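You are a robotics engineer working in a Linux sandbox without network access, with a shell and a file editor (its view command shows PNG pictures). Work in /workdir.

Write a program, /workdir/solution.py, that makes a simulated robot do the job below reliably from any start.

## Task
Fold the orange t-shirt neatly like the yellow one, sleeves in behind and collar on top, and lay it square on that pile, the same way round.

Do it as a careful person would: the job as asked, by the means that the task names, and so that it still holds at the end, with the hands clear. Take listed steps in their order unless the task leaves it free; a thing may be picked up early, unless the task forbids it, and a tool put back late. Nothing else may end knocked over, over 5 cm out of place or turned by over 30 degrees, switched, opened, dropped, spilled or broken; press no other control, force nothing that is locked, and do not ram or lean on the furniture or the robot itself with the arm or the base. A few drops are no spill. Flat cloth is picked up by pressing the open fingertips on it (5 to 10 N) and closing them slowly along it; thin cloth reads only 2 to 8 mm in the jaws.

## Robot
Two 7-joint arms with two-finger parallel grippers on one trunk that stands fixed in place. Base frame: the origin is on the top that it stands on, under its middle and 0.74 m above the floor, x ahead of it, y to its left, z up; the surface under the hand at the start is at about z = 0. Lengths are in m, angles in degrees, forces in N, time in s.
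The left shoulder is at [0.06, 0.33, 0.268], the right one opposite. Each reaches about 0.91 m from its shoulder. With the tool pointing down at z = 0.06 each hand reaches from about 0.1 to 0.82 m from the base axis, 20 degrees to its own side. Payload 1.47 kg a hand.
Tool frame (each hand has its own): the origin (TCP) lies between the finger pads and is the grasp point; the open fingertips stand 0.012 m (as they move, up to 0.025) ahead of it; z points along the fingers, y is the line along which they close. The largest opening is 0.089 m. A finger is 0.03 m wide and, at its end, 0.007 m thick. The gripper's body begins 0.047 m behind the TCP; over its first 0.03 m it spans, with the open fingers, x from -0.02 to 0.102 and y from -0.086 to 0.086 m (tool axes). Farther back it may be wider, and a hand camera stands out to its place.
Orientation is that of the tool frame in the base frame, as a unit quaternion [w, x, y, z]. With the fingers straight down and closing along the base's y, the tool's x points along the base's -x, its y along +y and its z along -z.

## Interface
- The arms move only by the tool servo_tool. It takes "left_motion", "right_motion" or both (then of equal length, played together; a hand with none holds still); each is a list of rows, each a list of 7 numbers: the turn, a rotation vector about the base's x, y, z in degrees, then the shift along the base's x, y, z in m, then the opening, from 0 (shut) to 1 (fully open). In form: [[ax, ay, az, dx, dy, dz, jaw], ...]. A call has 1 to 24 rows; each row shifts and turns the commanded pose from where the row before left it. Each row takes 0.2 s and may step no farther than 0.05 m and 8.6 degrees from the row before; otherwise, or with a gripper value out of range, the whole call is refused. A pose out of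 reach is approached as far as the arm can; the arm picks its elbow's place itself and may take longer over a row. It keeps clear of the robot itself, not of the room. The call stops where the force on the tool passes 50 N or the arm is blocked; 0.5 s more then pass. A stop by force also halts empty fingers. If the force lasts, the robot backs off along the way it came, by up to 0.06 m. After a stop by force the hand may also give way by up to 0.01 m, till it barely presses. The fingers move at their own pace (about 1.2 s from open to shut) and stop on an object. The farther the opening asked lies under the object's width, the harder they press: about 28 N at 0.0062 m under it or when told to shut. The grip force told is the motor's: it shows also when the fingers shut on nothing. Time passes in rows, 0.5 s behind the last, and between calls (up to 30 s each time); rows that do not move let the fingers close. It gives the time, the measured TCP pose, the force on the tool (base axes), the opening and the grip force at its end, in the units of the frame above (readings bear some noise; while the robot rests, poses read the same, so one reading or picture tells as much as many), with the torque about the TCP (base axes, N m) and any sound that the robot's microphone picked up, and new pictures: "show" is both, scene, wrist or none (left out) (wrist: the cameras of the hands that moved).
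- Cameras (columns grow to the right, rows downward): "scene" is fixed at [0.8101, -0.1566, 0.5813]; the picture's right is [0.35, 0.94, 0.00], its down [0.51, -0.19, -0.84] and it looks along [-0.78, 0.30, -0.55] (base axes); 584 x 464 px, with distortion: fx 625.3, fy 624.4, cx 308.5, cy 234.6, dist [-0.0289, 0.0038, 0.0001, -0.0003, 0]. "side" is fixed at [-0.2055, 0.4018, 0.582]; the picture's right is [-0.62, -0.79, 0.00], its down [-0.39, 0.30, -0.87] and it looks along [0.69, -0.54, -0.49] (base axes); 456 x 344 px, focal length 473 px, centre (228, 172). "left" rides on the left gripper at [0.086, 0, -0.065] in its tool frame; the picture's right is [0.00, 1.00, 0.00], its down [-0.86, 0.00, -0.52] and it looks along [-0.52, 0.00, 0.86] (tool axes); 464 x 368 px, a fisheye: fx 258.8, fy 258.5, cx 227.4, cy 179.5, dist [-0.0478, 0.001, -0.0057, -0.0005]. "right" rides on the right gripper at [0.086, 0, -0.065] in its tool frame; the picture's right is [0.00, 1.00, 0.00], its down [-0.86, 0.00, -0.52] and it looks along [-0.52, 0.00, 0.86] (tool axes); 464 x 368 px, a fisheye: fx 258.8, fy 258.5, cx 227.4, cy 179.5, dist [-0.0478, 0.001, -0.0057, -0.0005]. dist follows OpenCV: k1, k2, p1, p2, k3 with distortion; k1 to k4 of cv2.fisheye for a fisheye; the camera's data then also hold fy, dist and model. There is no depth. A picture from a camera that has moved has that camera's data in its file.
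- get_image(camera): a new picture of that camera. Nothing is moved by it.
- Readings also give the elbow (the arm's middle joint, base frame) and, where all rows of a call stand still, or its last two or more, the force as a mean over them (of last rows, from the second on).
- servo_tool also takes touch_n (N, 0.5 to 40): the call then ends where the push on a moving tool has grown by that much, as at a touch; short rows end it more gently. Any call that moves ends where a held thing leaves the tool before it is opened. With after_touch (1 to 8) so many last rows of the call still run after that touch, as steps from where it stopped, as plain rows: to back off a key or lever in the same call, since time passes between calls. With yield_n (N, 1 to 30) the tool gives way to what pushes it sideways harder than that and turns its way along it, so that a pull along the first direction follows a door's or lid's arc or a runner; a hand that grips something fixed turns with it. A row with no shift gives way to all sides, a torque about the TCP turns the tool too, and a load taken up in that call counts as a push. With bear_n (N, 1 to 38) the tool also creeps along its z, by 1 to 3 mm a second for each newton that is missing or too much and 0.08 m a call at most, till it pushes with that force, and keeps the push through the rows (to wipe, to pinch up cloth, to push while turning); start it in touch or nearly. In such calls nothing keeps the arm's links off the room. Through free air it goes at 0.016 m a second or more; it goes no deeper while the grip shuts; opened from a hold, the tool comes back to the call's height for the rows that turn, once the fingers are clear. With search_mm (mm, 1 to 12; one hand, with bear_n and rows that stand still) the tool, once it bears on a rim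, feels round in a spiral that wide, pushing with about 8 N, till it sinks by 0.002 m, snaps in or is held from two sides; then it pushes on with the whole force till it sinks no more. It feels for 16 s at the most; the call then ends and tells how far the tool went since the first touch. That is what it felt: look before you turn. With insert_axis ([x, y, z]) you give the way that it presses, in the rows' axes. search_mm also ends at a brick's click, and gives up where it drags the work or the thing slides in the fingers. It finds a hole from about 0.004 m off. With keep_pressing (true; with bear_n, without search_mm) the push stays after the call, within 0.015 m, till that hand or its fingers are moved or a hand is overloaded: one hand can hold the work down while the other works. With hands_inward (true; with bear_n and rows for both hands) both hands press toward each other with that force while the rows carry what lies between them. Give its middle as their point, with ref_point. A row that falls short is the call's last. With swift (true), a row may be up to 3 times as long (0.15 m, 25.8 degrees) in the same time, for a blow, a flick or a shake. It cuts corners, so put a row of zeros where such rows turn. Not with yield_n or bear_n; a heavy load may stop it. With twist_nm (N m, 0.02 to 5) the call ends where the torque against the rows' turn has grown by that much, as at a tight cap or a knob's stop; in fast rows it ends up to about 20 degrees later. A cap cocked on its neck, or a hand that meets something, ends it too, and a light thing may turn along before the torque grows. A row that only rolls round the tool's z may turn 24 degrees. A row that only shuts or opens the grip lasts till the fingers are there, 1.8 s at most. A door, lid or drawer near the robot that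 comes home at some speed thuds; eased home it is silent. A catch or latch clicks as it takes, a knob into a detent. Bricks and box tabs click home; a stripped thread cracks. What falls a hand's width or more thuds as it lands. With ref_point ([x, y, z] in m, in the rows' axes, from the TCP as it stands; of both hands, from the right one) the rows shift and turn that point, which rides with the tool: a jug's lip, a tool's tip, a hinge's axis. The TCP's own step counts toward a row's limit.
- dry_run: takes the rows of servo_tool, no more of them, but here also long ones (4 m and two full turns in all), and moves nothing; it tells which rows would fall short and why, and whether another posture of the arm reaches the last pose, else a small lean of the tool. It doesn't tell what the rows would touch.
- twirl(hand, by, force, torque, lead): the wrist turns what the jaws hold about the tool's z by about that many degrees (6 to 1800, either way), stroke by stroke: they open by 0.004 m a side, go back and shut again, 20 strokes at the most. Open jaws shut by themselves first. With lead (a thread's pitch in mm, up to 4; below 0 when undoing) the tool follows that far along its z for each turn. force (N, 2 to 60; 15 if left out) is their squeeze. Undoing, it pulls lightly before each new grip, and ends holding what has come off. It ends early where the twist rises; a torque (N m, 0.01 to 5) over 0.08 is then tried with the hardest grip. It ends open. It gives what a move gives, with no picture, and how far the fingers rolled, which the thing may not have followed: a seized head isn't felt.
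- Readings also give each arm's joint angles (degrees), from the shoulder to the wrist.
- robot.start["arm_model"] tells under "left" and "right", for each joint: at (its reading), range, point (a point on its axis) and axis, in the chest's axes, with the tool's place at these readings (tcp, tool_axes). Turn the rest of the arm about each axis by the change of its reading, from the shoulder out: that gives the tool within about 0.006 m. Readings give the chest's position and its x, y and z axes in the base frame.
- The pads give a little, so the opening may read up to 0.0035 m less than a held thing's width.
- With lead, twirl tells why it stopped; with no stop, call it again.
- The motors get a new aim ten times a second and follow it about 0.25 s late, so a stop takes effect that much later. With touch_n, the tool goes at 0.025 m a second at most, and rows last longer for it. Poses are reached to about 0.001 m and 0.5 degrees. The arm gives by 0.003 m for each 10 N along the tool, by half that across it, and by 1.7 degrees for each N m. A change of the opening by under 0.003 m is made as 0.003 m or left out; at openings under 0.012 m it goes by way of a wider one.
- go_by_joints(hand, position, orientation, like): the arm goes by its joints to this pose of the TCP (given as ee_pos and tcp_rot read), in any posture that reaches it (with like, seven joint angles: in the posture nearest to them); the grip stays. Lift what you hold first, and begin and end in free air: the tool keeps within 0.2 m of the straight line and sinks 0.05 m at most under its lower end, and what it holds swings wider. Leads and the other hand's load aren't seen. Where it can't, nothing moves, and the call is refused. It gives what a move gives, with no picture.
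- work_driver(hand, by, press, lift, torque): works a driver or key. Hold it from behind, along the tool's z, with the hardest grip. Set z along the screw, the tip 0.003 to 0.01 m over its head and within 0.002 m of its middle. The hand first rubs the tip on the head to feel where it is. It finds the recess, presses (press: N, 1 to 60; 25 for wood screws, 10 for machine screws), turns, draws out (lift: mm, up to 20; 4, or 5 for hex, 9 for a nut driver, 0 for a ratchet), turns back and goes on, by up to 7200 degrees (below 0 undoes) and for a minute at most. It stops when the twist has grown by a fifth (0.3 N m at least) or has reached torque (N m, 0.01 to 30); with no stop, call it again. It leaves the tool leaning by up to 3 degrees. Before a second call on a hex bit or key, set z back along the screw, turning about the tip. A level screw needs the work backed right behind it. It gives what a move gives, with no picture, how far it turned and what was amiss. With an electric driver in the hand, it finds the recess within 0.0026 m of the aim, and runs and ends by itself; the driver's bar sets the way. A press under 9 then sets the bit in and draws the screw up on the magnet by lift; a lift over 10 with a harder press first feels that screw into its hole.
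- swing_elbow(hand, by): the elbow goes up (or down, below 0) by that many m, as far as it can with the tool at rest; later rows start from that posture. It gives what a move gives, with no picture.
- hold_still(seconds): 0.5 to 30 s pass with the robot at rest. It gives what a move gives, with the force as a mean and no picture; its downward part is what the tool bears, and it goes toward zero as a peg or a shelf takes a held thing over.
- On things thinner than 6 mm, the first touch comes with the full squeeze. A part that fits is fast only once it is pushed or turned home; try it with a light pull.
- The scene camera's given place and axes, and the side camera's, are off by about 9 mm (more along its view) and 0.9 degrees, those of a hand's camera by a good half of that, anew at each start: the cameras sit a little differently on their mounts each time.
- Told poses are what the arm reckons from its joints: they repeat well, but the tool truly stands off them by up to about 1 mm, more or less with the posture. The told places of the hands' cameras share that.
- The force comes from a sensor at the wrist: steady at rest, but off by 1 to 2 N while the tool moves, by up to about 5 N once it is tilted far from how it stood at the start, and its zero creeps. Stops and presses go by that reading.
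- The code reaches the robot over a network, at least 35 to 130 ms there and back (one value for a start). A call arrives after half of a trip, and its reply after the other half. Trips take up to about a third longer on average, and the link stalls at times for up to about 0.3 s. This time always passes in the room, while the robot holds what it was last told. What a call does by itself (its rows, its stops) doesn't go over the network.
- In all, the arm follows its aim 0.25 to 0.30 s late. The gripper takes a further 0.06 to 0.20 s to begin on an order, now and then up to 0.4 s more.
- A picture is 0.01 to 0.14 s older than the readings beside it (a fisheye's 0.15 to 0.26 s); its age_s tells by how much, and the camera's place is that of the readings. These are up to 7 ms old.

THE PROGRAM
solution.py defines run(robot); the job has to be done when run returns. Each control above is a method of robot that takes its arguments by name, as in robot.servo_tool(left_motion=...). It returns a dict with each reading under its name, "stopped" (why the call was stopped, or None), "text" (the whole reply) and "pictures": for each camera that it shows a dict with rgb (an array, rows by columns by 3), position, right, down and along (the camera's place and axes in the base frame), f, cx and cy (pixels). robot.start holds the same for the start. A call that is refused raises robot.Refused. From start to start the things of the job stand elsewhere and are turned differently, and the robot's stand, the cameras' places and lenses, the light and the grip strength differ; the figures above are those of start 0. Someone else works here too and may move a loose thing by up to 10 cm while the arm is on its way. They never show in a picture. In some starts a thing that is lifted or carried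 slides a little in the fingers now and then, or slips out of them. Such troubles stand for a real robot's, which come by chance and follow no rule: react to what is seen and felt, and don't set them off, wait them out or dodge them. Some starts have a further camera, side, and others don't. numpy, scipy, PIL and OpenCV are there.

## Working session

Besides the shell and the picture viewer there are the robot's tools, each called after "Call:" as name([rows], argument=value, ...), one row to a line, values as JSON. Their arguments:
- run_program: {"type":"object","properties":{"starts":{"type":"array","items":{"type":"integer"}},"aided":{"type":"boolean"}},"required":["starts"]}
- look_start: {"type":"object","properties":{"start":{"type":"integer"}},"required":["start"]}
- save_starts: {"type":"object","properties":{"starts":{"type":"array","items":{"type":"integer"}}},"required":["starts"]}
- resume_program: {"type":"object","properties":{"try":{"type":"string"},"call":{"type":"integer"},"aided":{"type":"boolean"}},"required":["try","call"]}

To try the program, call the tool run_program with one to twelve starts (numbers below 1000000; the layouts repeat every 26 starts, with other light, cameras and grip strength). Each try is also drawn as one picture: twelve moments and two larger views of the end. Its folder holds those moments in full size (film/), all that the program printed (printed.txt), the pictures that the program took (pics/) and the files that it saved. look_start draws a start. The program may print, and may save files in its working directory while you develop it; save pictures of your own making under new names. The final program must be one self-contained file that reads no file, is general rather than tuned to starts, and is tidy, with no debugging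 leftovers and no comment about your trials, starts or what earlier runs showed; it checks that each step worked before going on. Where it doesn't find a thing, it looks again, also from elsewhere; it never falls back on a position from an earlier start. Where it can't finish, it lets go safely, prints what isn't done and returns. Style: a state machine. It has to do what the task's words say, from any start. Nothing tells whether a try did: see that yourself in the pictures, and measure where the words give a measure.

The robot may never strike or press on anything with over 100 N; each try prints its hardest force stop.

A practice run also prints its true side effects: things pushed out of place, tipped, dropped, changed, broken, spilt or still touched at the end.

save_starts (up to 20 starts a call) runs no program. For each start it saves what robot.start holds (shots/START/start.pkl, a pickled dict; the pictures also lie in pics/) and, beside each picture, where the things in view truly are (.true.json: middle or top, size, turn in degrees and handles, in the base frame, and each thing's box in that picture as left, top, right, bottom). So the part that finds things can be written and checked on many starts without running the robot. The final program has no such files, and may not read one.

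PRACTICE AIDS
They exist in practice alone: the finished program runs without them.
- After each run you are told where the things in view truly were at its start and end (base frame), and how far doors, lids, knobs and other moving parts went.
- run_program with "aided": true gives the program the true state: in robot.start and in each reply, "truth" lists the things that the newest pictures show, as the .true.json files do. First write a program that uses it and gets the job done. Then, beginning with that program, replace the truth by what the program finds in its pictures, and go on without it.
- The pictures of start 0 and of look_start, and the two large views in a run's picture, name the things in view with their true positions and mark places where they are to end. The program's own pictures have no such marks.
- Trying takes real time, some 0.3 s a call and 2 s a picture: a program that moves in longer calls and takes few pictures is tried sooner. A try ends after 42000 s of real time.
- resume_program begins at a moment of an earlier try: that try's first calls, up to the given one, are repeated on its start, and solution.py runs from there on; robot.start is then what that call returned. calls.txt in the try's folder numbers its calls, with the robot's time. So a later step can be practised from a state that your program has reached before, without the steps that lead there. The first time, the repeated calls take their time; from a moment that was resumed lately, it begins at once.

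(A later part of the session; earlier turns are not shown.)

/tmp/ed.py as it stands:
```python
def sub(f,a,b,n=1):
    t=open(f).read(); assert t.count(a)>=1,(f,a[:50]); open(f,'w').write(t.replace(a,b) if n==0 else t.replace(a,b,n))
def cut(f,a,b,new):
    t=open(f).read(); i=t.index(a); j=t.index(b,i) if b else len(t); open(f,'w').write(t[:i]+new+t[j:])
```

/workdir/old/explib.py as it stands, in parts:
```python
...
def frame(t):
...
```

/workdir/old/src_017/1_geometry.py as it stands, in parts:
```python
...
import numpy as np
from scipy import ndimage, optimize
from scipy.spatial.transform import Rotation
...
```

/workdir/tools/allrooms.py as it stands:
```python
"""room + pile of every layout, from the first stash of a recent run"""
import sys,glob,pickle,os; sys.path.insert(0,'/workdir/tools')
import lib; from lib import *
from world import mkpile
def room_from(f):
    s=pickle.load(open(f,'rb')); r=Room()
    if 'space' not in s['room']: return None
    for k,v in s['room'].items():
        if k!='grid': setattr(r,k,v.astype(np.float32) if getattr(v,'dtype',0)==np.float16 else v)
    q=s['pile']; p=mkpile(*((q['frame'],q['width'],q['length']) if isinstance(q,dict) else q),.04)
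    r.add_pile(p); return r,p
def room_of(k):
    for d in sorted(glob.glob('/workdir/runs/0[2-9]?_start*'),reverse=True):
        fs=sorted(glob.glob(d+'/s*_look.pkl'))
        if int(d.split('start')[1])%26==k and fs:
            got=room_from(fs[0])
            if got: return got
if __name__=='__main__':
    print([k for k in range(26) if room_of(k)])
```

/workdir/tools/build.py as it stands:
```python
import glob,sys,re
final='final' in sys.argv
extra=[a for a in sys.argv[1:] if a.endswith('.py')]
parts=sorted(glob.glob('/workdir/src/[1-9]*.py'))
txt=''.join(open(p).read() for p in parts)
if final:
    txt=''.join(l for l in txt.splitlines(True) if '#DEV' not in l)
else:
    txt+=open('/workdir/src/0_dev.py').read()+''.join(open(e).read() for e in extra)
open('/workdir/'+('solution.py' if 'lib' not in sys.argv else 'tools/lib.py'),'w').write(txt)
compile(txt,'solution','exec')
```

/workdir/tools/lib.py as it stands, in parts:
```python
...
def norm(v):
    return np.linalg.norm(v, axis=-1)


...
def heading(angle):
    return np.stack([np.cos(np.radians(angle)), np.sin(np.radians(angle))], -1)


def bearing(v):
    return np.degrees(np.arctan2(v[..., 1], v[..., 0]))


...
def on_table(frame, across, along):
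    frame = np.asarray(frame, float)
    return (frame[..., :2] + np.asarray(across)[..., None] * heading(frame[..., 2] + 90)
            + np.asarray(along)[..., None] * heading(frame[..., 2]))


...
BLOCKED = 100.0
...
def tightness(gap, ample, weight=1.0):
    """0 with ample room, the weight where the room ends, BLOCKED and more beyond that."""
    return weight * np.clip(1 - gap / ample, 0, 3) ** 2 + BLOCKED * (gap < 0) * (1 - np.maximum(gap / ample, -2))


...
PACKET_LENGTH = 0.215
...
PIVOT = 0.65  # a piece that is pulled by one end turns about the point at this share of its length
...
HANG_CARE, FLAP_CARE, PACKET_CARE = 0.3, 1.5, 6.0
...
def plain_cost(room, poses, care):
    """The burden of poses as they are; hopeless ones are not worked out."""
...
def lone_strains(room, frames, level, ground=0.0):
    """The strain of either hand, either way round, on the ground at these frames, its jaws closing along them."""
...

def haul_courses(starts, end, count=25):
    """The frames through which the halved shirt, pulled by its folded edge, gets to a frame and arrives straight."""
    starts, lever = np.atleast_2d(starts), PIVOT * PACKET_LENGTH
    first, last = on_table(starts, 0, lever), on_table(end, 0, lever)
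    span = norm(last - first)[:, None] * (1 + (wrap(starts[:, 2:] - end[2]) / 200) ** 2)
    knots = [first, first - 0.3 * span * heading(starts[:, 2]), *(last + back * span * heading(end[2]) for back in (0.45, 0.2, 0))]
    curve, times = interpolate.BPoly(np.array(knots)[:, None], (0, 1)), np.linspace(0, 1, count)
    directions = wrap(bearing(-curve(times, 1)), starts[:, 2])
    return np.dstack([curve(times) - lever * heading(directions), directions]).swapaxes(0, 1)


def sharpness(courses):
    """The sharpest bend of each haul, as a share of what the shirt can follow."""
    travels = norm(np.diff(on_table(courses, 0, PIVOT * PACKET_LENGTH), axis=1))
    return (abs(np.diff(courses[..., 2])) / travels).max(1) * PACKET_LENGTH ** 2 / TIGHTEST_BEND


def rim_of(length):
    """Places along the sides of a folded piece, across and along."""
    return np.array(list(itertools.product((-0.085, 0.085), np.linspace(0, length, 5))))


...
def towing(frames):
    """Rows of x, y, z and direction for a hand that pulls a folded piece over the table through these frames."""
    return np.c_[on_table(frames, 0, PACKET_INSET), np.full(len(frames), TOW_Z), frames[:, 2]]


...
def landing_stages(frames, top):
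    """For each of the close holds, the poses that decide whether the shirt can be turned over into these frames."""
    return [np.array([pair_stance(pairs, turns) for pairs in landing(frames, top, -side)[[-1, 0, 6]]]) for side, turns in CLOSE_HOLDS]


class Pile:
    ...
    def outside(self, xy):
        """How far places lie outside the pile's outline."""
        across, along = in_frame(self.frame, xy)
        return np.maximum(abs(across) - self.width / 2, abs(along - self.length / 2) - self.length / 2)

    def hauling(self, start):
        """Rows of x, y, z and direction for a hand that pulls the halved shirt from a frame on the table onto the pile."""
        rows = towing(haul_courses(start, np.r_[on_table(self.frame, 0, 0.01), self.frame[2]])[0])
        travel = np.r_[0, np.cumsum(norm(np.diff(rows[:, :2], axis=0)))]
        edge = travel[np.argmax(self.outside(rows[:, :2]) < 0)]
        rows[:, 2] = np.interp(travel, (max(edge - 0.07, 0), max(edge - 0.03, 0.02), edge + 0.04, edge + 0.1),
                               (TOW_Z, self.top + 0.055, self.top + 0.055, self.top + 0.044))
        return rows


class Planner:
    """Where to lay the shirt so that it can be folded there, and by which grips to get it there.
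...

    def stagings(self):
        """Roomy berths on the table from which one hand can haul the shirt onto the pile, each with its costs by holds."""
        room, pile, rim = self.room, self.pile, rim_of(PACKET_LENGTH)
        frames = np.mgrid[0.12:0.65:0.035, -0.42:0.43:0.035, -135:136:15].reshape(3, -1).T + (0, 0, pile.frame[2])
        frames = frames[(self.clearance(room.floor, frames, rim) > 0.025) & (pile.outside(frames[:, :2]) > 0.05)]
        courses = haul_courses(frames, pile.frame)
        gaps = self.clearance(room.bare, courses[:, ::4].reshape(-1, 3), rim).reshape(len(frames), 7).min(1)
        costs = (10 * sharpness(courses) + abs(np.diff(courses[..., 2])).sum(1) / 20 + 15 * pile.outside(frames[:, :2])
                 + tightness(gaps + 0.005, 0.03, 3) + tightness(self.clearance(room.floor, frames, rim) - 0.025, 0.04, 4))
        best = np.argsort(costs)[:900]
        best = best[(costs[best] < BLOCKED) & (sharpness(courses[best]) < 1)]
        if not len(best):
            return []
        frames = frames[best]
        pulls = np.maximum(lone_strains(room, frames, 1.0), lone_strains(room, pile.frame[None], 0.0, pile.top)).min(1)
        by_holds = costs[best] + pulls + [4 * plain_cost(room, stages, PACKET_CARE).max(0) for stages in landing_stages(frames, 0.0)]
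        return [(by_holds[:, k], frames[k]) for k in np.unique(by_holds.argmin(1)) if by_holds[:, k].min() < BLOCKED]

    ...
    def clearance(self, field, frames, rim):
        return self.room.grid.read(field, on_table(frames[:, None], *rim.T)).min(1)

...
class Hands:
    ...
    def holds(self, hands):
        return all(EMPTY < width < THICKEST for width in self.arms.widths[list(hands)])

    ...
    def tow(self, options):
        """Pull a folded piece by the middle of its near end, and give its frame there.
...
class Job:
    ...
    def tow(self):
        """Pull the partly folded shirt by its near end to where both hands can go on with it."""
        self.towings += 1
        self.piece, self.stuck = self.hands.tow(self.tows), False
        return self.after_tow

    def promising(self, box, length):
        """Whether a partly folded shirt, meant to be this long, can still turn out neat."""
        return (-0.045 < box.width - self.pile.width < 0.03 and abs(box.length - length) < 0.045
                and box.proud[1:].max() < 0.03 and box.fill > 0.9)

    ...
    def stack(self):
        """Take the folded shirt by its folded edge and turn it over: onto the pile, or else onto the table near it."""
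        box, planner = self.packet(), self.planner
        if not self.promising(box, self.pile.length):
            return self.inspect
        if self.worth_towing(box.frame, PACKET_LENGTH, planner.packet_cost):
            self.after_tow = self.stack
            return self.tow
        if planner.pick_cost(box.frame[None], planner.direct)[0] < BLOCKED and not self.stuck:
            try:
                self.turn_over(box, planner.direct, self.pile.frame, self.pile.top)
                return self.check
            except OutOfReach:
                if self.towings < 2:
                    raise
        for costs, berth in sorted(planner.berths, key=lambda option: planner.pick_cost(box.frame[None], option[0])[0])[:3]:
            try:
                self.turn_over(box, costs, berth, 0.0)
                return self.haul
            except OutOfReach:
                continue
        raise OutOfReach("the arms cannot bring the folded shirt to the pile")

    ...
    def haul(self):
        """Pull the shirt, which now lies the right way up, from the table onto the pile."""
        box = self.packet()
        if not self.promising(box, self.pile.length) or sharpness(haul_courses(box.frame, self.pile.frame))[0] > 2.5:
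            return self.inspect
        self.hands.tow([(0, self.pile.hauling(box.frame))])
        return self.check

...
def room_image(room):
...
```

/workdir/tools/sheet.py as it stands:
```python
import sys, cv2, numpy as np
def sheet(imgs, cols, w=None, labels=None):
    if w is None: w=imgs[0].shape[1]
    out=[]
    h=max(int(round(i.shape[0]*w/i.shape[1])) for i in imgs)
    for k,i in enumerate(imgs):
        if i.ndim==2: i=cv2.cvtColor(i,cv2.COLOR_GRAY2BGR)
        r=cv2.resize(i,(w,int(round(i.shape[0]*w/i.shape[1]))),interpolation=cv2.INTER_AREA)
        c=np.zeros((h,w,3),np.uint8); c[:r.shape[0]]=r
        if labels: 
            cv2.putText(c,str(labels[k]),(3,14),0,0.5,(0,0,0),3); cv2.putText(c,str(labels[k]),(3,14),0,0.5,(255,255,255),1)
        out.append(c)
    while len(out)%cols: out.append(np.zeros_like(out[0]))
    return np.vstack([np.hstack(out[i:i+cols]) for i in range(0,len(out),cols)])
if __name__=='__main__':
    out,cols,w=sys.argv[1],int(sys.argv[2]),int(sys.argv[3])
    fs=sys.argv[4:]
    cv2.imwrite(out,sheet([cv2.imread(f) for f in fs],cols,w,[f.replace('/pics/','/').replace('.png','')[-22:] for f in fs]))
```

```bash
cd /workdir && cat src/2_model.py; cat /tmp/st.py; cat tools/mocks.sh
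```

```text
# ----------------------------------------------------------------------------- model of the arms

HANDS = ("left", "right")
SHOULDERS = np.array([[0.06, 0.33, 0.268], [0.06, -0.33, 0.268]])
UPPER_ARM, FOREARM, HAND_LENGTH, WRIST_OFFSET = 0.298, 0.351, 0.247, 0.076
LEAST_REACH, EASY_REACH = 0.13, 0.615  # from the shoulder to the wrist
LEAST_RADIUS = (0.1, 0.135)  # from the column under the shoulder to the fingers, if they lean at it or past it
WRIST_RANGE = ((-5.0, 343.0), (17.0, 365.0))  # of the yaw, counted from the hand's bearing at its shoulder
MOST_TWIST = 30.0
MOST_PITCH = 33.0
MOST_TILT = 82.0  # beyond this the arm swings its elbow down
HAND_BALLS = np.array([  # x, y, z in the tool frame, and radius
    [0, 0, 0.002, 0.023], [0, 0.03, -0.05, 0.03], [0, -0.03, -0.05, 0.03],
    [0, 0.02, -0.11, 0.04], [0, -0.02, -0.11, 0.04], [-0.042, 0, -0.11, 0.028],
    [0.088, 0, -0.068, 0.025], [0.055, 0, -0.11, 0.02], [0, 0, -0.17, 0.045], [0, 0, -0.24, 0.052]])
ARM_RADII = np.array([0.08, 0.075, 0.085, 0.09, 0.075])  # wrist, forearm twice, elbow, upper arm
RADII = np.r_[HAND_BALLS[:, 3], ARM_RADII]
BARE_RADII = np.r_[HAND_BALLS[:, 3], ARM_RADII - (0.018, 0.012, 0.01, 0, 0)]  # without what the arms keep between them
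STRAY_RADII = BARE_RADII + np.r_[np.zeros(len(HAND_BALLS)), 0, 0.01, 0.025, 0.03, 0]  # the arm places its elbow itself
POST = ((0, 0, 0.03, 0.03, 0.06), (-0.01, 0, 0.1, 0.7, 0.035))  # upright rods: x, y, lowest and highest z, radius
COLUMNS = [((x, y, 0.04, 0.2, 0.055), (x, y, 0.28, 0.28, 0.085)) for x, y, _ in SHOULDERS]
# Evenly scattered changes of a pose: a twist, a lean away from the shoulder and a lean sideways.
LEANS = ((np.outer(np.arange(96), (0.8192, 0.671, 0.5497)) + (0.5, 0.25, 0.5)) % 1 - (0.5, 0.25, 0.5)) * (80, 64, 76)
BLOCKED = 100.0


def tool_axes(poses):
    """The tool's x, y and z for rows of poses."""
    lean, toward = np.radians(norm(poses[:, 4:]))[:, None], unit(poses[:, 4:])
    level = np.stack([-heading(poses[:, 3]), heading(poses[:, 3] + 90)], 1)
    share = (level * toward[:, None]).sum(-1)
    swung = np.dstack([level + (share * (np.cos(lean) - 1))[..., None] * toward[:, None], share * np.sin(lean)])
    return np.concatenate([swung, np.c_[toward * np.sin(lean), -np.cos(lean)][:, None]], 1)


def attitude(poses):
    return Rotation.from_matrix(tool_axes(np.atleast_2d(poses)).transpose(0, 2, 1))


def wrist_yaw(hand, xy, yaw):
    """The same yaw, counted so that it lies in the range of the wrist."""
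    return wrap(yaw, bearing(xy - SHOULDERS[hand, :2]) + np.mean(WRIST_RANGE[hand]))


def stance(hand, xy, z, yaw, tilt=0.0, level=0.0):
    """Poses at these places, leant and twisted no more than the arm needs to get there.

    At level 1 the hand leans only about its closing line, so that both fingertips meet the table.
    """
    xy = np.atleast_2d(xy)
    out = xy - SHOULDERS[hand, :2]
    radius, radial, rise = norm(out), unit(out), z - SHOULDERS[hand, 2]
    lever, skew = np.hypot(HAND_LENGTH, WRIST_OFFSET), np.arctan2(WRIST_OFFSET, HAND_LENGTH)
    span = np.hypot(radius, rise)
    stretch = (span ** 2 + lever ** 2 - EASY_REACH ** 2) / (2 * span * lever)
    least = np.degrees(np.arctan2(rise, radius) + np.arcsin(np.clip(stretch, -1, 1)) - skew)
    most = np.degrees(np.arcsin(np.clip((radius - 0.17) / lever, -1, 1)) - skew)
    tilt = tilt + np.zeros_like(xy)
    given = (tilt * radial).sum(-1)
    more = np.maximum(np.minimum(given, most), least) - given

    low, high = WRIST_RANGE[hand]
    turn = yaw - bearing(out)
    askew = wrap(2 * turn) / 2
    free = np.degrees(np.arccos(np.clip(abs(np.maximum(np.minimum(0, most), least)) / MOST_PITCH, 0, 1)))
    wanted = np.clip(turn - level * (askew - np.clip(askew, -free, free)), low + 12, high - 12)
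    yaw = yaw + np.clip(wanted - turn, -MOST_TWIST, MOST_TWIST)

    ahead = heading(yaw)
    share = (ahead * radial).sum(-1)
    pitch = np.clip((tilt * ahead).sum(-1) + more * share / np.maximum(share ** 2, 0.2), -MOST_PITCH, MOST_PITCH)
    level = np.reshape(level, (-1, 1))
    tilt = (1 - level) * (tilt + more[:, None] * radial) + level * pitch[:, None] * ahead
    return np.c_[xy, z + np.zeros(len(xy)), yaw, tilt]


def pair_stance(pairs, turns, level=0.0, tilt=0.0):
    """Poses of both hands for rows of [x, y, z, bearing from the right hand to the left, half their distance].

    The jaws close across the line between the hands; turns gives each hand's yaw from it in half turns.
    """
    pairs = np.atleast_2d(pairs)
    line = heading(pairs[:, 3])
    apart = np.interp(pairs[:, 4:], (0.075, 0.14), (11, 0))
    dodge = np.interp(pairs[:, 4:], (0.058, 0.09), (13, 0))
    faces_camera = (turns[1] == 1, turns[0] == 0)
    return np.stack([stance(hand, pairs[:, :2] + side * pairs[:, 4:] * line, pairs[:, 2], pairs[:, 3] + 180 * turns[hand],
                            tilt - side * (apart + dodge * faces_camera[hand]) * line, level)
                     for hand, side in enumerate((1, -1))], 1)


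def twists(poses):
    """How far the jaws are twisted from closing across the line between the hands."""
    return wrap(2 * (poses[..., 3] - bearing(poses[:, :1, :2] - poses[:, 1:, :2]))) / 2


def distortion(poses):
    return ((twists(poses) / 30) ** 2).sum(-1)


def pair_at(left, right, z):
    return np.stack([*np.moveaxis((left + right) / 2, -1, 0), np.full(left.shape[:-1], z),
                     wrap(bearing(left - right), 90), norm(left - right) / 2], -1)


def arm_balls(hand, poses):
    """Middles of the balls that cover the hand and the arm, and the distance from shoulder to wrist."""
    axes = tool_axes(poses)
    shoulder, along = SHOULDERS[hand], axes[:, 2]
    flange = poses[:, :3] - HAND_LENGTH * along
    back = unit((shoulder - poses[:, :3]) * [1, 1, 0])
    wrist = flange + WRIST_OFFSET * unit(back - along * (back * along).sum(-1, keepdims=True))
    span, way = norm(wrist - shoulder), unit(wrist - shoulder)
    foot = np.clip((span ** 2 + UPPER_ARM ** 2 - FOREARM ** 2) / (2 * span), -UPPER_ARM, UPPER_ARM)
    elbow = (shoulder + foot[:, None] * way
             + np.sqrt(UPPER_ARM ** 2 - foot ** 2)[:, None] * unit([0, 0, 1] - way * way[:, 2:]))
    arm = np.stack([wrist, (2 * wrist + elbow) / 3, (wrist + 2 * elbow) / 3, elbow, (elbow + shoulder) / 2], 1)
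    grip = poses[:, None, :3] + HAND_BALLS[:, :3] @ axes
    return np.concatenate([grip, arm], 1).astype(np.float32), span


def ball_gaps(balls, others):
    squares = (balls ** 2).sum(-1)[..., :, None] + (others ** 2).sum(-1)[..., None, :] - 2 * balls @ np.swapaxes(others, -1, -2)
    return np.sqrt(np.maximum(squares, 0)) - (RADII[:, None] + RADII).astype(np.float32)


def rod_gap(balls, rods):
    """The least gap between rods and the first so many balls of an arm."""
    xs, ys, zs = np.moveaxis(balls, -1, 0)
    gaps = np.min([np.sqrt((xs - x) ** 2 + (ys - y) ** 2 + (zs - np.clip(zs, low, high)) ** 2) - radius
                   for x, y, low, high, radius in np.array(rods, np.float32)], 0)
    return (gaps - RADII[:balls.shape[-2]]).min(-1)


def tightness(gap, ample, weight=1.0):
    """0 with ample room, the weight where the room ends, BLOCKED and more beyond that."""
    return weight * np.clip(1 - gap / ample, 0, 3) ** 2 + BLOCKED * (gap < 0) * (1 - np.maximum(gap / ample, -2))


def arm_strain(room, hand, poses):
    """How awkward these poses are for one arm, and its balls."""
    balls, span = arm_balls(hand, poses)
    low, high = WRIST_RANGE[hand]
    out = poses[:, :2] - SHOULDERS[hand, :2]
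    turn, tilt = poses[:, 3] - bearing(out), norm(poses[:, 4:])
    least_radius = np.interp(abs((poses[:, 4:] * heading(bearing(out) + 90)).sum(-1)), (0, 15), LEAST_RADIUS)
    strain = (tightness(UPPER_ARM + FOREARM - 0.008 - span, 0.03) + tightness(span - LEAST_REACH, 0.05, 3)
              + tightness(norm(out) - least_radius, 0.05, 3) + tightness(np.minimum(turn - low, high - turn), 30, 3)
              + tightness(rod_gap(balls, POST + COLUMNS[1 - hand]) - 0.005, 0.06, 2)
              + tightness(rod_gap(balls[:, :len(HAND_BALLS)], COLUMNS[hand]) - 0.005, 0.04)
              + tightness(room.tall_gap(balls, STRAY_RADII), 0.05, 2) + tightness(room.low_gap(balls, BARE_RADII), 0.01)
              + tightness(MOST_TILT - tilt, 20) + (tilt / np.interp(poses[:, 2], (0.04, 0.3), (30, 60))) ** 2)
    return strain, balls


def crowding(balls, others):
    """How awkward it is that the arms with these balls are so near to each other."""
    gaps, above_wrist = ball_gaps(balls, others), len(HAND_BALLS) + 1
    elbow_room = np.minimum(gaps[..., above_wrist:, :].min((-1, -2)), gaps[..., above_wrist:].min((-1, -2)))
    return tightness(gaps.min((-1, -2)), 0.04) + tightness(elbow_room - 0.015, 0.13, 10)


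def strain(room, poses):
    """How awkward these poses (rows by hands by 6) are for both arms together."""
    (left, left_balls), (right, right_balls) = (arm_strain(room, hand, poses[:, hand]) for hand in (0, 1))
    return left + right + crowding(left_balls, right_balls)


def leeway(room, poses):
    """The least gaps in these poses: from the arms to what stands about, and from each hand to the other arm."""
    arms, count = [arm_balls(hand, poses[:, hand])[0] for hand in (0, 1)], len(HAND_BALLS)
    about = [np.minimum(room.tall_gap(balls, BARE_RADII), rod_gap(balls[:, :count], POST + COLUMNS[0] + COLUMNS[1]))
             for balls in arms]
    gaps = ball_gaps(*arms)
    return np.minimum(*about), np.minimum(gaps[:, :count].min((1, 2)), gaps[..., :count].min((1, 2)))


def burden(room, poses, care=0.0):
    """The strain of poses of any shape. Care is the weight given to keeping the cloth between the hands straight."""
    parts = portions(poses.reshape(-1, 2, 6), 2000)
    return np.concatenate([strain(room, part) + care * distortion(part) for part in parts]).reshape(poses.shape[:-2])


def leant(poses, changes, level):
    """Poses twisted and leant further, but kept level as far as asked."""
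    poses = np.concatenate([poses[..., :3] + 0 * changes, poses[..., 3:] + changes], -1)
    ahead = heading(poses[..., 3])
    pitch = np.clip((poses[..., 4:] * ahead).sum(-1, keepdims=True), -MOST_PITCH, MOST_PITCH)
    poses[..., 4:] += level * (pitch * ahead - poses[..., 4:])
    return poses


def leanings(room, hand, poses, level):
    """The strain and the balls of one arm in each of these poses, changed by each of the LEANS."""
    outward = np.c_[np.zeros((len(poses), 2)), bearing(poses[:, :2] - SHOULDERS[hand, :2])][:, None]
    changes = np.dstack([np.tile(LEANS[:, 0], (len(poses), 1)), on_table(outward, LEANS[:, 2], LEANS[:, 1])])
    costs, balls = arm_strain(room, hand, leant(poses[:, None], changes, level).reshape(-1, 6))
    return costs.reshape(-1, len(LEANS)), balls.reshape(-1, len(LEANS), *balls.shape[1:])


def relieved(room, poses, level, care):
    """The burdens of poses after each hand in turn has taken the best of the LEANS."""
    result, rows, own, balls = np.full(len(poses), 9 * BLOCKED), np.arange(len(poses)), [], []
    for hand in (0, 1):
        costs, middles = leanings(room, hand, poses[rows, hand], level)
        costs = costs + care * ((twists(poses[rows])[:, hand, None] + LEANS[:, 0]) / 30) ** 2
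        free = costs.min(1) < BLOCKED
        own = [part[free] for part in (*own, np.where(costs < BLOCKED, costs, 9 * BLOCKED))]
        rows, balls = rows[free], [part[free] for part in (*balls, middles)]
        if not len(rows):
            return result
    each, best = np.arange(len(rows)), own[1].argmin(1)
    for hand in (0, 1, 0):
        costs = own[hand] + own[1 - hand][each, best, None] + crowding(balls[hand], balls[1 - hand][each, best, None])
        best = costs.argmin(1)
    result[rows] = costs.min(1)
    return result


def eased(room, leg, level, blend, hands, care, rounds=14, samples=160):
    """Twist and lean the hands along a leg so that the arms have more room; blend gives each row's share of each change."""
    free = np.isin((0, 1), hands)[:, None]

    def varied(changes, rows=slice(None)):
        return leant(leg[rows], np.einsum("nk,...khc->...nhc", blend[rows], changes) * free, level[rows, None, None] * free)

    random = np.random.default_rng(0)
    best = middle = np.zeros((blend.shape[1], 2, 3))
    spread, probes = np.full_like(best, 18.0), np.linspace(0, len(leg) - 1, 6).round().astype(int)
    for _ in range(rounds if burden(room, leg, care).max() > 1.2 else 0):
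        probes = np.union1d(probes, np.argmax(burden(room, varied(best), care)))
        tries = np.r_[[best], np.clip(middle + spread * random.standard_normal((samples, *best.shape)), -45, 45)]
        burdens = burden(room, varied(tries, probes), care)
        costs = burdens.max(1) + burdens.mean(1) + ((tries * free / [30, 60, 60]) ** 2).sum((2, 3)).mean(1)
        elite = tries[np.argsort(costs)[:samples // 10 + 2]]
        best, middle, spread = elite[0], elite.mean(0), 0.6 * elite.std(0) + 0.4 * spread
    return varied(best)


def eased_path(room, legs, levels, hands=(0, 1), start=None, care=0.0):
    """Ease legs one after another, each together with the first row of the next; give them and the worst burden."""
    levels = [np.broadcast_to(level, len(leg)) for leg, level in zip(legs, levels)]
    path, worst = [], 0.0
    for index, rows in enumerate(map(len, legs)):
        leg, level = (np.concatenate(parts[index:index + 2])[:rows + 1] for parts in (legs, levels))
        progress = np.minimum(np.arange(len(leg)) / (rows - 1), 1)[:, None]
        blend = np.c_[1 - progress, progress]
        if start is not None:
            leg[..., 3:] += (1 - progress[:, None]) * (start - leg[0])[:, 3:]
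            blend = np.maximum(1 - abs(2 * progress - (1, 2)), 0)
        leg = eased(room, leg, level, blend, hands, care)
        path.append(leg[:rows])
        worst, start = max(worst, burden(room, leg, care).max()), leg[-1]
        if worst >= BLOCKED:
            break
    return path, worst


def variations(room, path, levels, hands, random, care=0.0):
    """Paths in which the hands lean a little otherwise than in this one, as far as the model leaves room."""
    poses, ends = np.concatenate(path), np.cumsum([len(leg) for leg in path])[:-1]
    level = np.concatenate([np.broadcast_to(level, len(leg)) for leg, level in zip(path, levels)])
    free = np.isin((0, 1), hands)[:, None]
    for _ in range(300):
        changes = random.normal(0, (4, 11, 11), (2, 2, 3)) * (random.uniform(size=(2, 2, 1)) < 0.6)
        varied = leant(poses, between(*changes, len(poses)) * free, level[:, None, None] * free)
        if burden(room, varied, care).max() < BLOCKED:
            yield np.split(varied, ends)
import sys,time; sys.path.insert(0,'/workdir/tools')
from allrooms import *
from sheet import sheet
np.set_printoptions(precision=2,suppress=True,linewidth=200)
ims=[];L=[int(a) for a in sys.argv[1:]]
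for k in L:
    r,p=room_of(k)
    P=Planner.__new__(Planner); P.room,P.pile=r,p
    t=time.time(); B=P.stagings(); print(k,'%.1fs'%(time.time()-t))
    im=cv2.resize(room_image(r),None,fx=2,fy=2); px=lambda xy:((xy-r.grid.low)/.0025)[...,::-1].astype(np.int32)
    for i,(c,f) in enumerate(sorted(B,key=lambda b:b[0].min())):
        print('  ',f,c.min().round(),(c<100).sum(),sharpness(haul_courses(f,p.frame)).round(2))
        if i<3:
            cv2.polylines(im,[px(on_table(f,np.array([1,1,-1,-1])*.085,np.array([0,1,1,0])*.215))],1,(0,0,255) if i==0 else (255,0,0)); cv2.polylines(im,[px(p.hauling(f)[:,:2])],0,(0,0,255) if i==0 else (255,0,0))
    ims.append(im);
cv2.imwrite('/workdir/view/a.png',sheet(ims,3,520,L))
#!/bin/bash
cd /workdir; export OMP_NUM_THREADS=1 OPENBLAS_NUM_THREADS=1
echo "$@" | tr ' ' '\n' | xargs -P2 -n1 python tools/mock.py 2>&1 | grep -v '^Not done' | tail -n 40 | cut -c1-220
```

```bash
cd /workdir && ls /tmp/*.py | head -40; python tools/build.py lib && cat > /tmp/s4.py <<'E'
import sys,time; sys.path.insert(0,'/workdir/tools')
from allrooms import *
from sheet import sheet
np.set_printoptions(precision=2,suppress=True,linewidth=200)
k=int(sys.argv[1])
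room,pile=room_of(k)
P=Planner.__new__(Planner); P.room,P.pile=room,pile
print(pile.frame,pile.width,pile.length)
rim=rim_of(PACKET_LENGTH)
frames = np.mgrid[0.12:0.65:0.035, -0.42:0.43:0.035, -180:180:15].reshape(3, -1).T + (0, 0, pile.frame[2])
frames = frames[(P.clearance(room.floor, frames, rim) > 0.025) & (pile.outside(frames[:, :2]) > 0.05)]
courses = haul_courses(frames, pile.frame)
gaps = P.clearance(room.bare, courses[:, ::4].reshape(-1, 3), rim).reshape(len(frames), 7)
sh=sharpness(courses)
print(len(frames),'sharp<1',(sh<1).sum(),'gaps ok',(gaps.min(1)>-0.005).sum(),'both',((sh<1)&(gaps.min(1)>-0.005)).sum())
print('gap at end',gaps[0,-1], 'best gaps', np.sort(gaps.min(1))[-5:])
land=np.array([plain_cost(room, stages, PACKET_CARE).max(0) for stages in landing_stages(frames, 0.0)]).min(0)
print('land ok',(land<100).sum(),(land<10).sum())
m=(land<12)
o=np.argsort(sh+100*~m)[:15]
for i in o: print(frames[i],sh[i].round(2),gaps[i],land[i].round(1))
print('pull at pile',lone_strains(room, pile.frame[None], 0.0, pile.top))
im=cv2.resize(room_image(room),None,fx=2,fy=2); px=lambda xy:((xy-room.grid.low)/.0025)[...,::-1].astype(np.int32)
for i in o[:3]:
    f=frames[i]
    cv2.polylines(im,[px(on_table(f,np.array([1,1,-1,-1])*.085,np.array([0,1,1,0])*.215))],1,(0,0,255)); cv2.polylines(im,[px(pile.hauling(f)[:,:2])],0,(0,0,255))
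cv2.imwrite('/workdir/view/a.png',sheet([im],1,800,[k]))
E
python /tmp/s4.py 4
```

```text
/tmp/b14.py
/tmp/berth.py
/tmp/bind.py
/tmp/bind2.py
/tmp/c10.py
/tmp/carve.py
/tmp/cmp.py
/tmp/d.py
/tmp/d2.py
/tmp/e.py
/tmp/e1.py
/tmp/e2.py
/tmp/e22.py
/tmp/e22b.py
/tmp/e24.py
/tmp/e25.py
/tmp/e26.py
/tmp/e27.py
/tmp/e28.py
/tmp/e29.py
/tmp/e3.py
/tmp/e32.py
/tmp/e33.py
/tmp/e4.py
/tmp/e5.py
/tmp/e6.py
/tmp/ed.py
/tmp/elb.py
/tmp/exp.py
/tmp/f14.py
/tmp/f22.py
/tmp/fits.py
/tmp/fk.py
/tmp/g22.py
/tmp/gap.py
/tmp/gen.py
/tmp/hp.py
/tmp/hv.py
/tmp/l2.py
/tmp/land.py
[  0.09  -0.48 -29.98] 0.18876256641629485 0.22381313931668514
3828 sharp<1 220 gaps ok 3247 both 28
gap at end 0.011788274 best gaps [0.01 0.01 0.01 0.01 0.01]
land ok 1728 1670
[   0.65    0.18 -209.98] 0.47 [ 0.07 -0.08 -0.07 -0.03  0.06  0.09  0.01] 8.5
[   0.61    0.18 -209.98] 0.51 [ 0.09 -0.05 -0.05 -0.03  0.07  0.09  0.01] 6.0
[   0.61    0.14 -209.98] 0.51 [ 0.06 -0.04 -0.07 -0.02  0.07  0.1   0.01] 7.8
[   0.61    0.11 -209.98] 0.52 [ 0.03 -0.03 -0.05 -0.    0.07  0.09  0.01] 9.9
[   0.58    0.18 -209.98] 0.55 [ 0.1  -0.03 -0.06 -0.02  0.07  0.1   0.01] 5.1
[   0.58    0.14 -209.98] 0.56 [ 0.08 -0.04 -0.07 -0.    0.07  0.1   0.01] 5.7
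[  0.61   0.14 135.02] 0.57 [ 0.05 -0.03 -0.06  0.    0.07  0.1   0.01] 8.4
[   0.58    0.11 -209.98] 0.57 [ 0.07 -0.05 -0.07  0.01  0.07  0.09  0.01] 1.9
[   0.58    0.07 -209.98] 0.58 [ 0.06 -0.06 -0.09  0.03  0.08  0.09  0.01] 1.9
[   0.54    0.18 -209.98] 0.59 [ 0.1  -0.02 -0.08  0.    0.07  0.1   0.01] 4.7
[   0.58    0.04 -209.98] 0.59 [ 0.06 -0.08 -0.1   0.04  0.08  0.08  0.01] 2.0
[   0.58    0.   -209.98] 0.6 [ 0.05 -0.1  -0.11  0.06  0.09  0.08  0.01] 3.9
[   0.54    0.14 -209.98] 0.6 [ 0.11 -0.04 -0.08  0.02  0.07  0.1   0.01] 5.1
[  0.58   0.14 135.02] 0.62 [ 0.08 -0.06 -0.08  0.02  0.07  0.09  0.01] 8.6
[   0.54    0.11 -209.98] 0.62 [ 0.1  -0.07 -0.1   0.03  0.07  0.09  0.01] 2.0
pull at pile [[130.43 157.01   0.41   0.41]]
```

View /workdir/view/a.png

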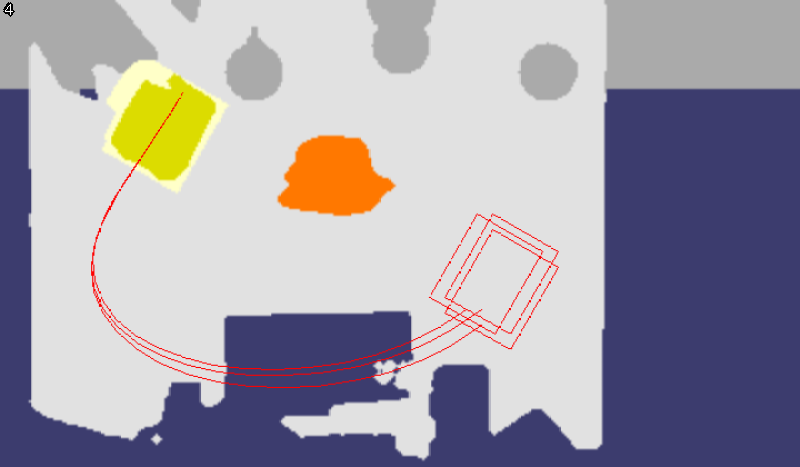

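```bash
cd /workdir && cat src/1_geometry.py | sed -n 1,90p; cat tools/ed.py; cat old/x31.py
```

```text
"""Spread the crumpled orange t-shirt, fold it like the yellow one and lay it on that pile.

A pose of a hand is [x, y, z, yaw, tilt_x, tilt_y]: the fingers point down, turned by yaw (at 0 the
camera is toward -x), and then swing toward the tilt vector by its length. A frame on the table is
[x, y, direction]; places in it are given across (to the left) and along. Metres and degrees.
"""
import itertools

import cv2
import numpy as np
from scipy import interpolate, ndimage, optimize
from scipy.spatial.transform import Rotation


class Setback(Exception):
    """A step did not work; the job goes on from a fresh look."""


class OutOfReach(Setback):
    """The arms cannot make a move; nothing has been touched."""


# ------------------------------------------------------------------------------------ geometry

def norm(v):
    return np.linalg.norm(v, axis=-1)


def unit(v):
    return v / (norm(v)[..., None] + 1e-12)


def heading(angle):
    return np.stack([np.cos(np.radians(angle)), np.sin(np.radians(angle))], -1)


def bearing(v):
    return np.degrees(np.arctan2(v[..., 1], v[..., 0]))


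def wrap(angle, middle=0.0):
    return (angle - middle + 180) % 360 - 180 + middle


def between(a, b, count):
    return np.linspace(np.asarray(a, float), np.asarray(b, float), count)


def portions(rows, most):
    return np.array_split(rows, len(rows) // most + 1)


def raised(pose, by):
    return pose + np.eye(pose.shape[-1])[2] * by


def on_table(frame, across, along):
    frame = np.asarray(frame, float)
    return (frame[..., :2] + np.asarray(across)[..., None] * heading(frame[..., 2] + 90)
            + np.asarray(along)[..., None] * heading(frame[..., 2]))


def in_frame(frame, xy):
    frame = np.asarray(frame, float)
    offset = xy - frame[..., :2]
    return (offset * heading(frame[..., 2] + 90)).sum(-1), (offset * heading(frame[..., 2])).sum(-1)


class Grid:
    """A raster over a part of the table, x down its rows and y along its columns."""

    def __init__(self, low, high, cell):
        self.low, self.cell = np.asarray(low, float), cell
        self.xy = np.stack(np.meshgrid(*(np.arange(a, b, cell) for a, b in zip(low, high)), indexing="ij"), -1)

    def read(self, field, xy):
        index = np.moveaxis((np.asarray(xy) - self.low) / self.cell, -1, 0)
        return ndimage.map_coordinates(field, index.reshape(2, -1), order=1, mode="nearest").reshape(index.shape[1:])

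    def distance(self, mask):
        """Distance to the mask, below zero inside it."""
        outside, inside = (cv2.distanceTransform(m.astype(np.uint8), cv2.DIST_L2, cv2.DIST_MASK_PRECISE)
                           for m in (~mask, mask))
        return np.clip(np.where(mask, 0.5 - inside, outside - 0.5) * self.cell, -1, 1)

    def grown(self, mask, by):
        return self.distance(mask) < by

    def opened(self, mask, by):
        return self.grown(self.grown(mask, -by), by) & mask
def _p(f): return f if '/' in f else f'/workdir/src/{f}.py'
def sub(f,a,b,n=1):
    f=_p(f); t=open(f).read(); assert t.count(a)>=1,(f,a[:50]); open(f,'w').write(t.replace(a,b) if n==0 else t.replace(a,b,n))
def cut(f,a,b,new):
    f=_p(f); t=open(f).read(); i=t.index(a); j=t.index(b,i) if b else len(t); open(f,'w').write(t[:i]+new+t[j:])

TIME_LIMIT, TIME_TO_REDO = 2600.0, 600.0
```

```bash
cd /workdir && cat > /tmp/s5.py <<'E'
import sys,time; sys.path.insert(0,'/workdir/tools')
from allrooms import *
from sheet import sheet
np.set_printoptions(precision=2,suppress=True,linewidth=200)
def hc(starts, end, radius, last_straight, count=33):
    lever = PIVOT * PACKET_LENGTH
    first, last = on_table(starts, 0, lever), on_table(end, 0, lever + last_straight)
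    senses = np.array(list(itertools.product((1, -1), repeat=2)))[..., None]
    one, two = senses[:, 0], senses[:, 1]
    line = on_table(starts, 0, lever) + (radius * one)[..., None] * heading(starts[:, 2] + 90) - last - (radius * two)[..., None] * heading(end[2] + 90)
    aside = radius * (two - one)
    straight = np.sqrt(np.maximum(norm(line) ** 2 - aside ** 2, 0))
    middle = bearing(line) + np.degrees(np.arctan2(aside, straight))
    turns = np.stack([one * (one * (starts[:, 2] - middle) % 360), two * (two * (middle - end[2]) % 360)], -1)
    best = np.argmin(abs(turns).sum(-1) + 1000 * (straight == 0), 0), np.arange(len(starts))
    turns, straight = turns[best], straight[best]
    arcs = radius * np.radians(abs(turns))
    gone = np.linspace(0, 1, count) * (arcs.sum(1) + straight + last_straight)[:, None]
    directions = (starts[:, 2:] - turns[:, :1] * np.clip(gone / (arcs[:, :1] + 1e-9), 0, 1)
                  - turns[:, 1:] * np.clip((gone - arcs[:, :1] - straight[:, None]) / (arcs[:, 1:] + 1e-9), 0, 1))
    steps = -np.diff(gone)[..., None] * heading((directions[:, 1:] + directions[:, :-1]) / 2)
    pivots = first[:, None] + np.cumsum(np.pad(steps, ((0, 0), (1, 0), (0, 0))), 1)
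    return np.dstack([pivots - lever * heading(directions), directions])
k=int(sys.argv[1])
room,pile=room_of(k)
P=Planner.__new__(Planner); P.room,P.pile=room,pile
rim=rim_of(PACKET_LENGTH)
frames = np.mgrid[0.12:0.65:0.035, -0.42:0.43:0.035, -180:180:15].reshape(3, -1).T + (0, 0, pile.frame[2])
frames = frames[(P.clearance(room.floor, frames, rim) > 0.025) & (pile.outside(frames[:, :2]) > 0.05)]
land=np.array([plain_cost(room, stages, PACKET_CARE).max(0) for stages in landing_stages(frames, 0.0)]).min(0)
im=cv2.resize(room_image(room),None,fx=2,fy=2); px=lambda xy:((xy-room.grid.low)/.0025)[...,::-1].astype(np.int32)
for col,(r,s) in zip([(0,0,255),(255,0,0),(0,128,0),(0,0,0)],[(.18,.2),(.12,.2),(.12,.12),(.1,.05)]):
    t=time.time()
    C=hc(frames,pile.frame,r,s)
    gaps = P.clearance(room.bare, C[:, ::4].reshape(-1, 3), rim).reshape(len(frames), -1)
    cost=abs(np.diff(C[...,2])).sum(1)/20+15*norm(np.diff(C[...,:2],axis=1)).sum(1)+tightness(gaps.min(1)+.005,.03,3)+4*land
    print(r,s,'err',np.percentile(norm(C[:,-1,:2]-pile.frame[:2]),[50,99,100]),time.time()-t)
    for i in np.argsort(cost)[:3]: print('  ',frames[i],cost[i].round(1),gaps[i],land[i].round(1))
    i=np.argmin(cost);f=frames[i]
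    cv2.polylines(im,[px(on_table(f,np.array([1,1,-1,-1])*.085,np.array([0,1,1,0])*.215))],1,col); cv2.polylines(im,[px(C[i][:,:2])],0,col)
cv2.imwrite('/workdir/view/a.png',sheet([im],1,800,[k]))
E
python /tmp/s5.py 4
```

```text
0.18 0.2 err [0.   0.01 0.01] 0.050830841064453125
   [ 0.26  0.11 30.02] 320.1 [ 0.15  0.14  0.09 -0.04 -0.05  0.01  0.04  0.08  0.01] 1.0
   [ 0.26  0.14 45.02] 322.3 [ 0.11  0.17  0.05 -0.04 -0.05  0.01  0.04  0.08  0.01] 1.7
   [  0.36  -0.21 120.02] 322.5 [ 0.13  0.05 -0.06 -0.05  0.02  0.05  0.07  0.08  0.01] 1.1
0.12 0.2 err [0.   0.01 0.01] 0.04036116600036621
   [   0.51   -0.28 -194.98] 28.4 [0.08 0.02 0.02 0.02 0.09 0.05 0.07 0.07 0.01] 0.6
   [   0.51   -0.24 -194.98] 29.0 [0.08 0.02 0.02 0.02 0.1  0.05 0.07 0.08 0.01] 0.7
   [   0.51   -0.35 -209.98] 29.1 [0.06 0.02 0.02 0.02 0.07 0.06 0.08 0.07 0.01] 1.2
0.12 0.12 err [0.   0.01 0.01] 0.03764176368713379
   [   0.51   -0.28 -194.98] 26.2 [0.08 0.02 0.05 0.05 0.09 0.08 0.09 0.06 0.01] 0.6
   [  0.4   -0.35 120.02] 26.4 [0.13 0.08 0.06 0.06 0.08 0.08 0.09 0.06 0.01] 1.2
   [   0.51   -0.31 -194.98] 26.6 [0.08 0.02 0.05 0.05 0.12 0.08 0.07 0.06 0.01] 0.9
0.1 0.05 err [0.   0.01 0.01] 0.03647446632385254
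   [  0.4   -0.35 120.02] 23.5 [0.13 0.14 0.14 0.14 0.12 0.13 0.1  0.05 0.01] 1.2
   [  0.36  -0.24 120.02] 24.4 [0.14 0.14 0.14 0.14 0.14 0.12 0.12 0.05 0.01] 1.0
   [   0.51   -0.28 -194.98] 24.6 [0.08 0.03 0.07 0.08 0.1  0.13 0.11 0.05 0.01] 0.6
```

View /workdir/view/a.png

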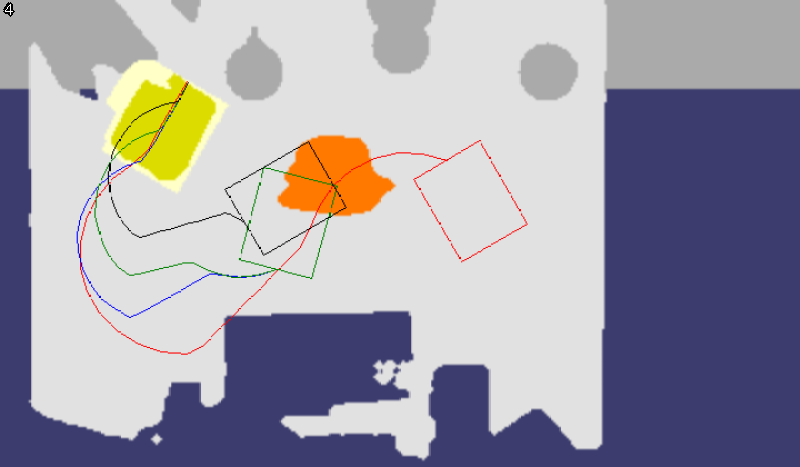

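```bash
cd /workdir && grep -n "interpolate\." src/*.py; cat > /tmp/e40.py <<'E'
import sys; sys.path.insert(0,'/workdir/tools')
from ed import *
cut('6_plan','def haul_courses','def rim_of','''def haul_courses(starts, end, radius, run_in, count=37):
    """The frames through which the halved shirt, pulled by its folded edge, gets from each of the starts to the end.

    Its pivot goes round an arc, straight on, round another arc, and then straight for the length of the run-in.
    """
    lever = PIVOT * PACKET_LENGTH
    first, second = np.array(list(itertools.product((1, -1), repeat=2))).T[..., None]  # which way round the arcs go
    line = on_table(starts, radius * first, lever) - on_table(end, radius * second, lever + run_in)
    straights = np.sqrt(np.maximum(norm(line) ** 2 - (radius * (second - first)) ** 2, 0))
    middle = bearing(line) + np.degrees(np.arctan2(radius * (second - first), straights))
    turns = np.dstack([first * (first * (starts[:, 2] - middle) % 360), second * (second * (middle - end[2]) % 360)])
    best = np.argmin(abs(turns).sum(-1) + 720 * (straights == 0), 0), np.arange(len(starts))
    arcs = radius * np.radians(abs(turns[best])) + 1e-9
    gone = np.outer(arcs.sum(1) + straights[best] + run_in, np.linspace(0, 1, count))
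    shares = np.clip(np.dstack([gone, gone - arcs[:, :1] - straights[best][:, None]]) / arcs[:, None], 0, 1)
    directions = starts[:, 2:] - (shares * turns[best][:, None]).sum(-1)
    steps = np.diff(gone)[..., None] * heading((directions[:, 1:] + directions[:, :-1]) / 2)
    pivots = on_table(starts, 0, lever)[:, None] - np.cumsum(np.pad(steps, ((0, 0), (1, 0), (0, 0))), 1)
    pivots += np.linspace(0, on_table(end, 0, lever) - pivots[:, -1], count, axis=1)
    return np.dstack([pivots - lever * heading(directions), directions])


''')
cut('6_plan','    def hauling(self, start):','        travel = np.r_[0','''    def hauling(self, course):
        """Rows of x, y, z and direction for a hand that pulls the halved shirt along a course from the table onto the pile."""
        rows = towing(course)
''')
cut('6_plan','    def stagings(self):','        pulls = np.maximum','''    def hauls(self, frames):
        """For each frame, the cost of hauling the halved shirt from there onto the pile, and the course."""
        pile, rim, costs, courses = self.pile, rim_of(PACKET_LENGTH), [], []
        for radius, run_in in itertools.product((0.2, 0.12), (0.2, 0.12, 0.04)):
            course = haul_courses(frames, np.r_[on_table(pile.frame, 0, 0.01), pile.frame[2]], radius, run_in)
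            gaps = self.clearance(self.room.bare, course[:, :-4:3].reshape(-1, 3), rim).reshape(len(frames), -1)
            aboard = pile.outside(on_table(course[:, 1:, None], *rim[::2].T)).min(-1) < 0
            bends = (abs(np.diff(course[..., 2])) * (0.008 / radius + 0.15 * aboard)).sum(1)
            costs.append(bends + 15 * norm(np.diff(course[..., :2], axis=1)).sum(1)
                         + tightness(gaps.min(1) - np.minimum(gaps[:, 0], 0), 0.05, 6))
            courses.append(course)
        return np.min(costs, 0), np.array(courses)[np.argmin(costs, 0), np.arange(len(frames))]

    def stagings(self):
        """Roomy berths on the table from which one hand can haul the shirt onto the pile, each with its costs by holds."""
        room, pile = self.room, self.pile
        frames = np.mgrid[0.12:0.65:0.035, -0.42:0.43:0.035, 0:360:15].reshape(3, -1).T + (0, 0, pile.frame[2])
        costs = tightness(self.clearance(room.floor, frames, rim_of(PACKET_LENGTH)) - 0.025, 0.05, 5)
        frames, costs = frames[costs < BLOCKED], costs[costs < BLOCKED]
        if not len(frames):
            return []
        costs += self.hauls(frames)[0]
        best = np.argsort(costs)[:1200]
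        frames = frames[best]
''')
cut('9_job','''        if not self.promising(box, self.pile.length) or sharpness''','''        return self.check

    def flaws''','''        (cost,), (course,) = self.planner.hauls(box.frame[None])
        if not self.promising(box, self.pile.length) or cost >= BLOCKED:
            return self.inspect
        self.hands.tow([(0, self.pile.hauling(course))])
''')
sub('1_geometry','from scipy import interpolate, ndimage','from scipy import ndimage')
sub('/tmp/st.py',"sharpness(haul_courses(f,p.frame)).round(2)","P.hauls(f[None])[0].round(1)")
sub('/tmp/st.py',"p.hauling(f)","p.hauling(P.hauls(f[None])[1][0])")
E
python /tmp/e40.py && python tools/build.py lib && python /tmp/st.py 4 1 10 14 21 22 | cut -c1-100
```

```text
src/6_plan.py:98:    curve, times = interpolate.BPoly(np.array(knots)[:, None], (0, 1)), np.linspace(0, 1, count)
4 1.0s
   [  0.36  -0.24 120.02] 35.0 2 [30.5]
   [  0.51  -0.39 150.02] 36.0 3 [29.9]
   [  0.51  -0.35 165.02] 37.0 3 [31.5]
   [  0.4   -0.17 120.02] 39.0 3 [32.]
   [ 0.33  0.04 60.02] 41.0 3 [36.3]
   [  0.4   -0.14 120.02] 41.0 3 [33.1]
   [ 0.33  0.   75.02] 42.0 3 [34.7]
   [ 0.36 -0.03 75.02] 43.0 3 [35.1]
   [ 0.33  0.11 30.02] 45.0 3 [39.8]
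   [ 0.36  0.11 30.02] 46.0 1 [39.3]
   [  0.44  -0.14 195.02] 56.0 5 [38.3]
   [  0.44  -0.17 195.02] 67.0 5 [38.4]
1 0.8s
   [  0.51   0.14 350.45] 55.0 2 [45.2]
   [  0.54   0.14 335.45] 57.0 1 [45.]
   [  0.58   0.14 320.45] 57.0 2 [46.]
   [  0.65   0.11 500.45] 65.0 2 [46.3]
   [  0.65   0.25 500.45] 78.0 2 [48.1]
   [  0.58   0.39 530.45] 90.0 1 [54.2]
10 0.7s
   [ 0.4  0.  77.1] 28.0 1 [14.8]
   [  0.47   0.14 167.1 ] 28.0 5 [23.7]
   [ 0.36  0.   77.1 ] 30.0 2 [17.5]
   [ 0.33  0.04 77.1 ] 30.0 2 [22.4]
   [  0.47   0.18 182.1 ] 33.0 2 [25.1]
   [  0.4    0.25 212.1 ] 34.0 2 [29.5]
   [ 0.26  0.25 47.1 ] 35.0 1 [29.]
   [  0.47   0.04 137.1 ] 37.0 2 [22.2]
   [ 0.26  0.28 32.1 ] 37.0 3 [30.8]
   [  0.33   0.21 227.1 ] 40.0 2 [31.3]
   [  0.3    0.42 347.1 ] 52.0 5 [39.1]
   [  0.65  -0.28 212.1 ] 71.0 2 [39.5]
14 0.5s
   [  0.54  -0.1  375.31] 19.0 1 [11.8]
   [  0.54  -0.1  360.31] 28.0 2 [14.6]
   [  0.54  -0.14 360.31] 32.0 2 [18.9]
   [  0.4    0.11 195.31] 43.0 2 [34.8]
   [  0.61  -0.21 390.31] 46.0 2 [27.4]
   [  0.36   0.11 210.31] 47.0 2 [38.]
   [ 0.61 -0.14 60.31] 47.0 1 [15.2]
   [  0.4    0.07 180.31] 58.0 1 [35.5]
   [  0.44   0.07 195.31] 72.0 3 [64.3]
   [  0.26   0.11 255.31] 75.0 2 [42.6]
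   [  0.4    0.07 165.31] 76.0 1 [32.6]
   [  0.36  -0.03 120.31] 88.0 1 [49.9]
21 0.7s
   [  0.33   0.21 -30.97] 14.0 4 [9.1]
   [ 0.36  0.18 -0.97] 18.0 2 [14.8]
   [  0.36   0.21 -15.97] 18.0 3 [13.4]
   [  0.3    0.25 -45.97] 19.0 3 [6.9]
   [  0.33   0.25 -60.97] 20.0 3 [6.3]
   [  0.33   0.21 239.03] 23.0 2 [11.2]
   [  0.36   0.21 239.03] 23.0 1 [10.5]
   [  0.4    0.21 239.03] 24.0 2 [9.1]
   [  0.33   0.25 -75.97] 28.0 3 [4.7]
   [  0.4    0.18 209.03] 53.0 1 [17.4]
   [  0.61   0.25 149.03] 61.0 4 [36.9]
   [  0.65   0.21 134.03] 63.0 1 [28.4]
   [  0.61   0.28 119.03] 65.0 3 [28.6]
22 0.7s
   [  0.23   0.14 -54.37] 26.0 3 [10.8]
   [  0.3    0.18 -69.37] 26.0 3 [5.8]
   [0.44 0.14 5.63] 35.0 2 [26.]
   [ 0.44  0.21 -9.37] 37.0 3 [31.5]
   [  0.23   0.18 -84.37] 65.0 1 [13.5]
   [  0.61   0.32 125.63] 66.0 3 [40.2]
   [  0.61   0.28 125.63] 67.0 3 [39.8]
```

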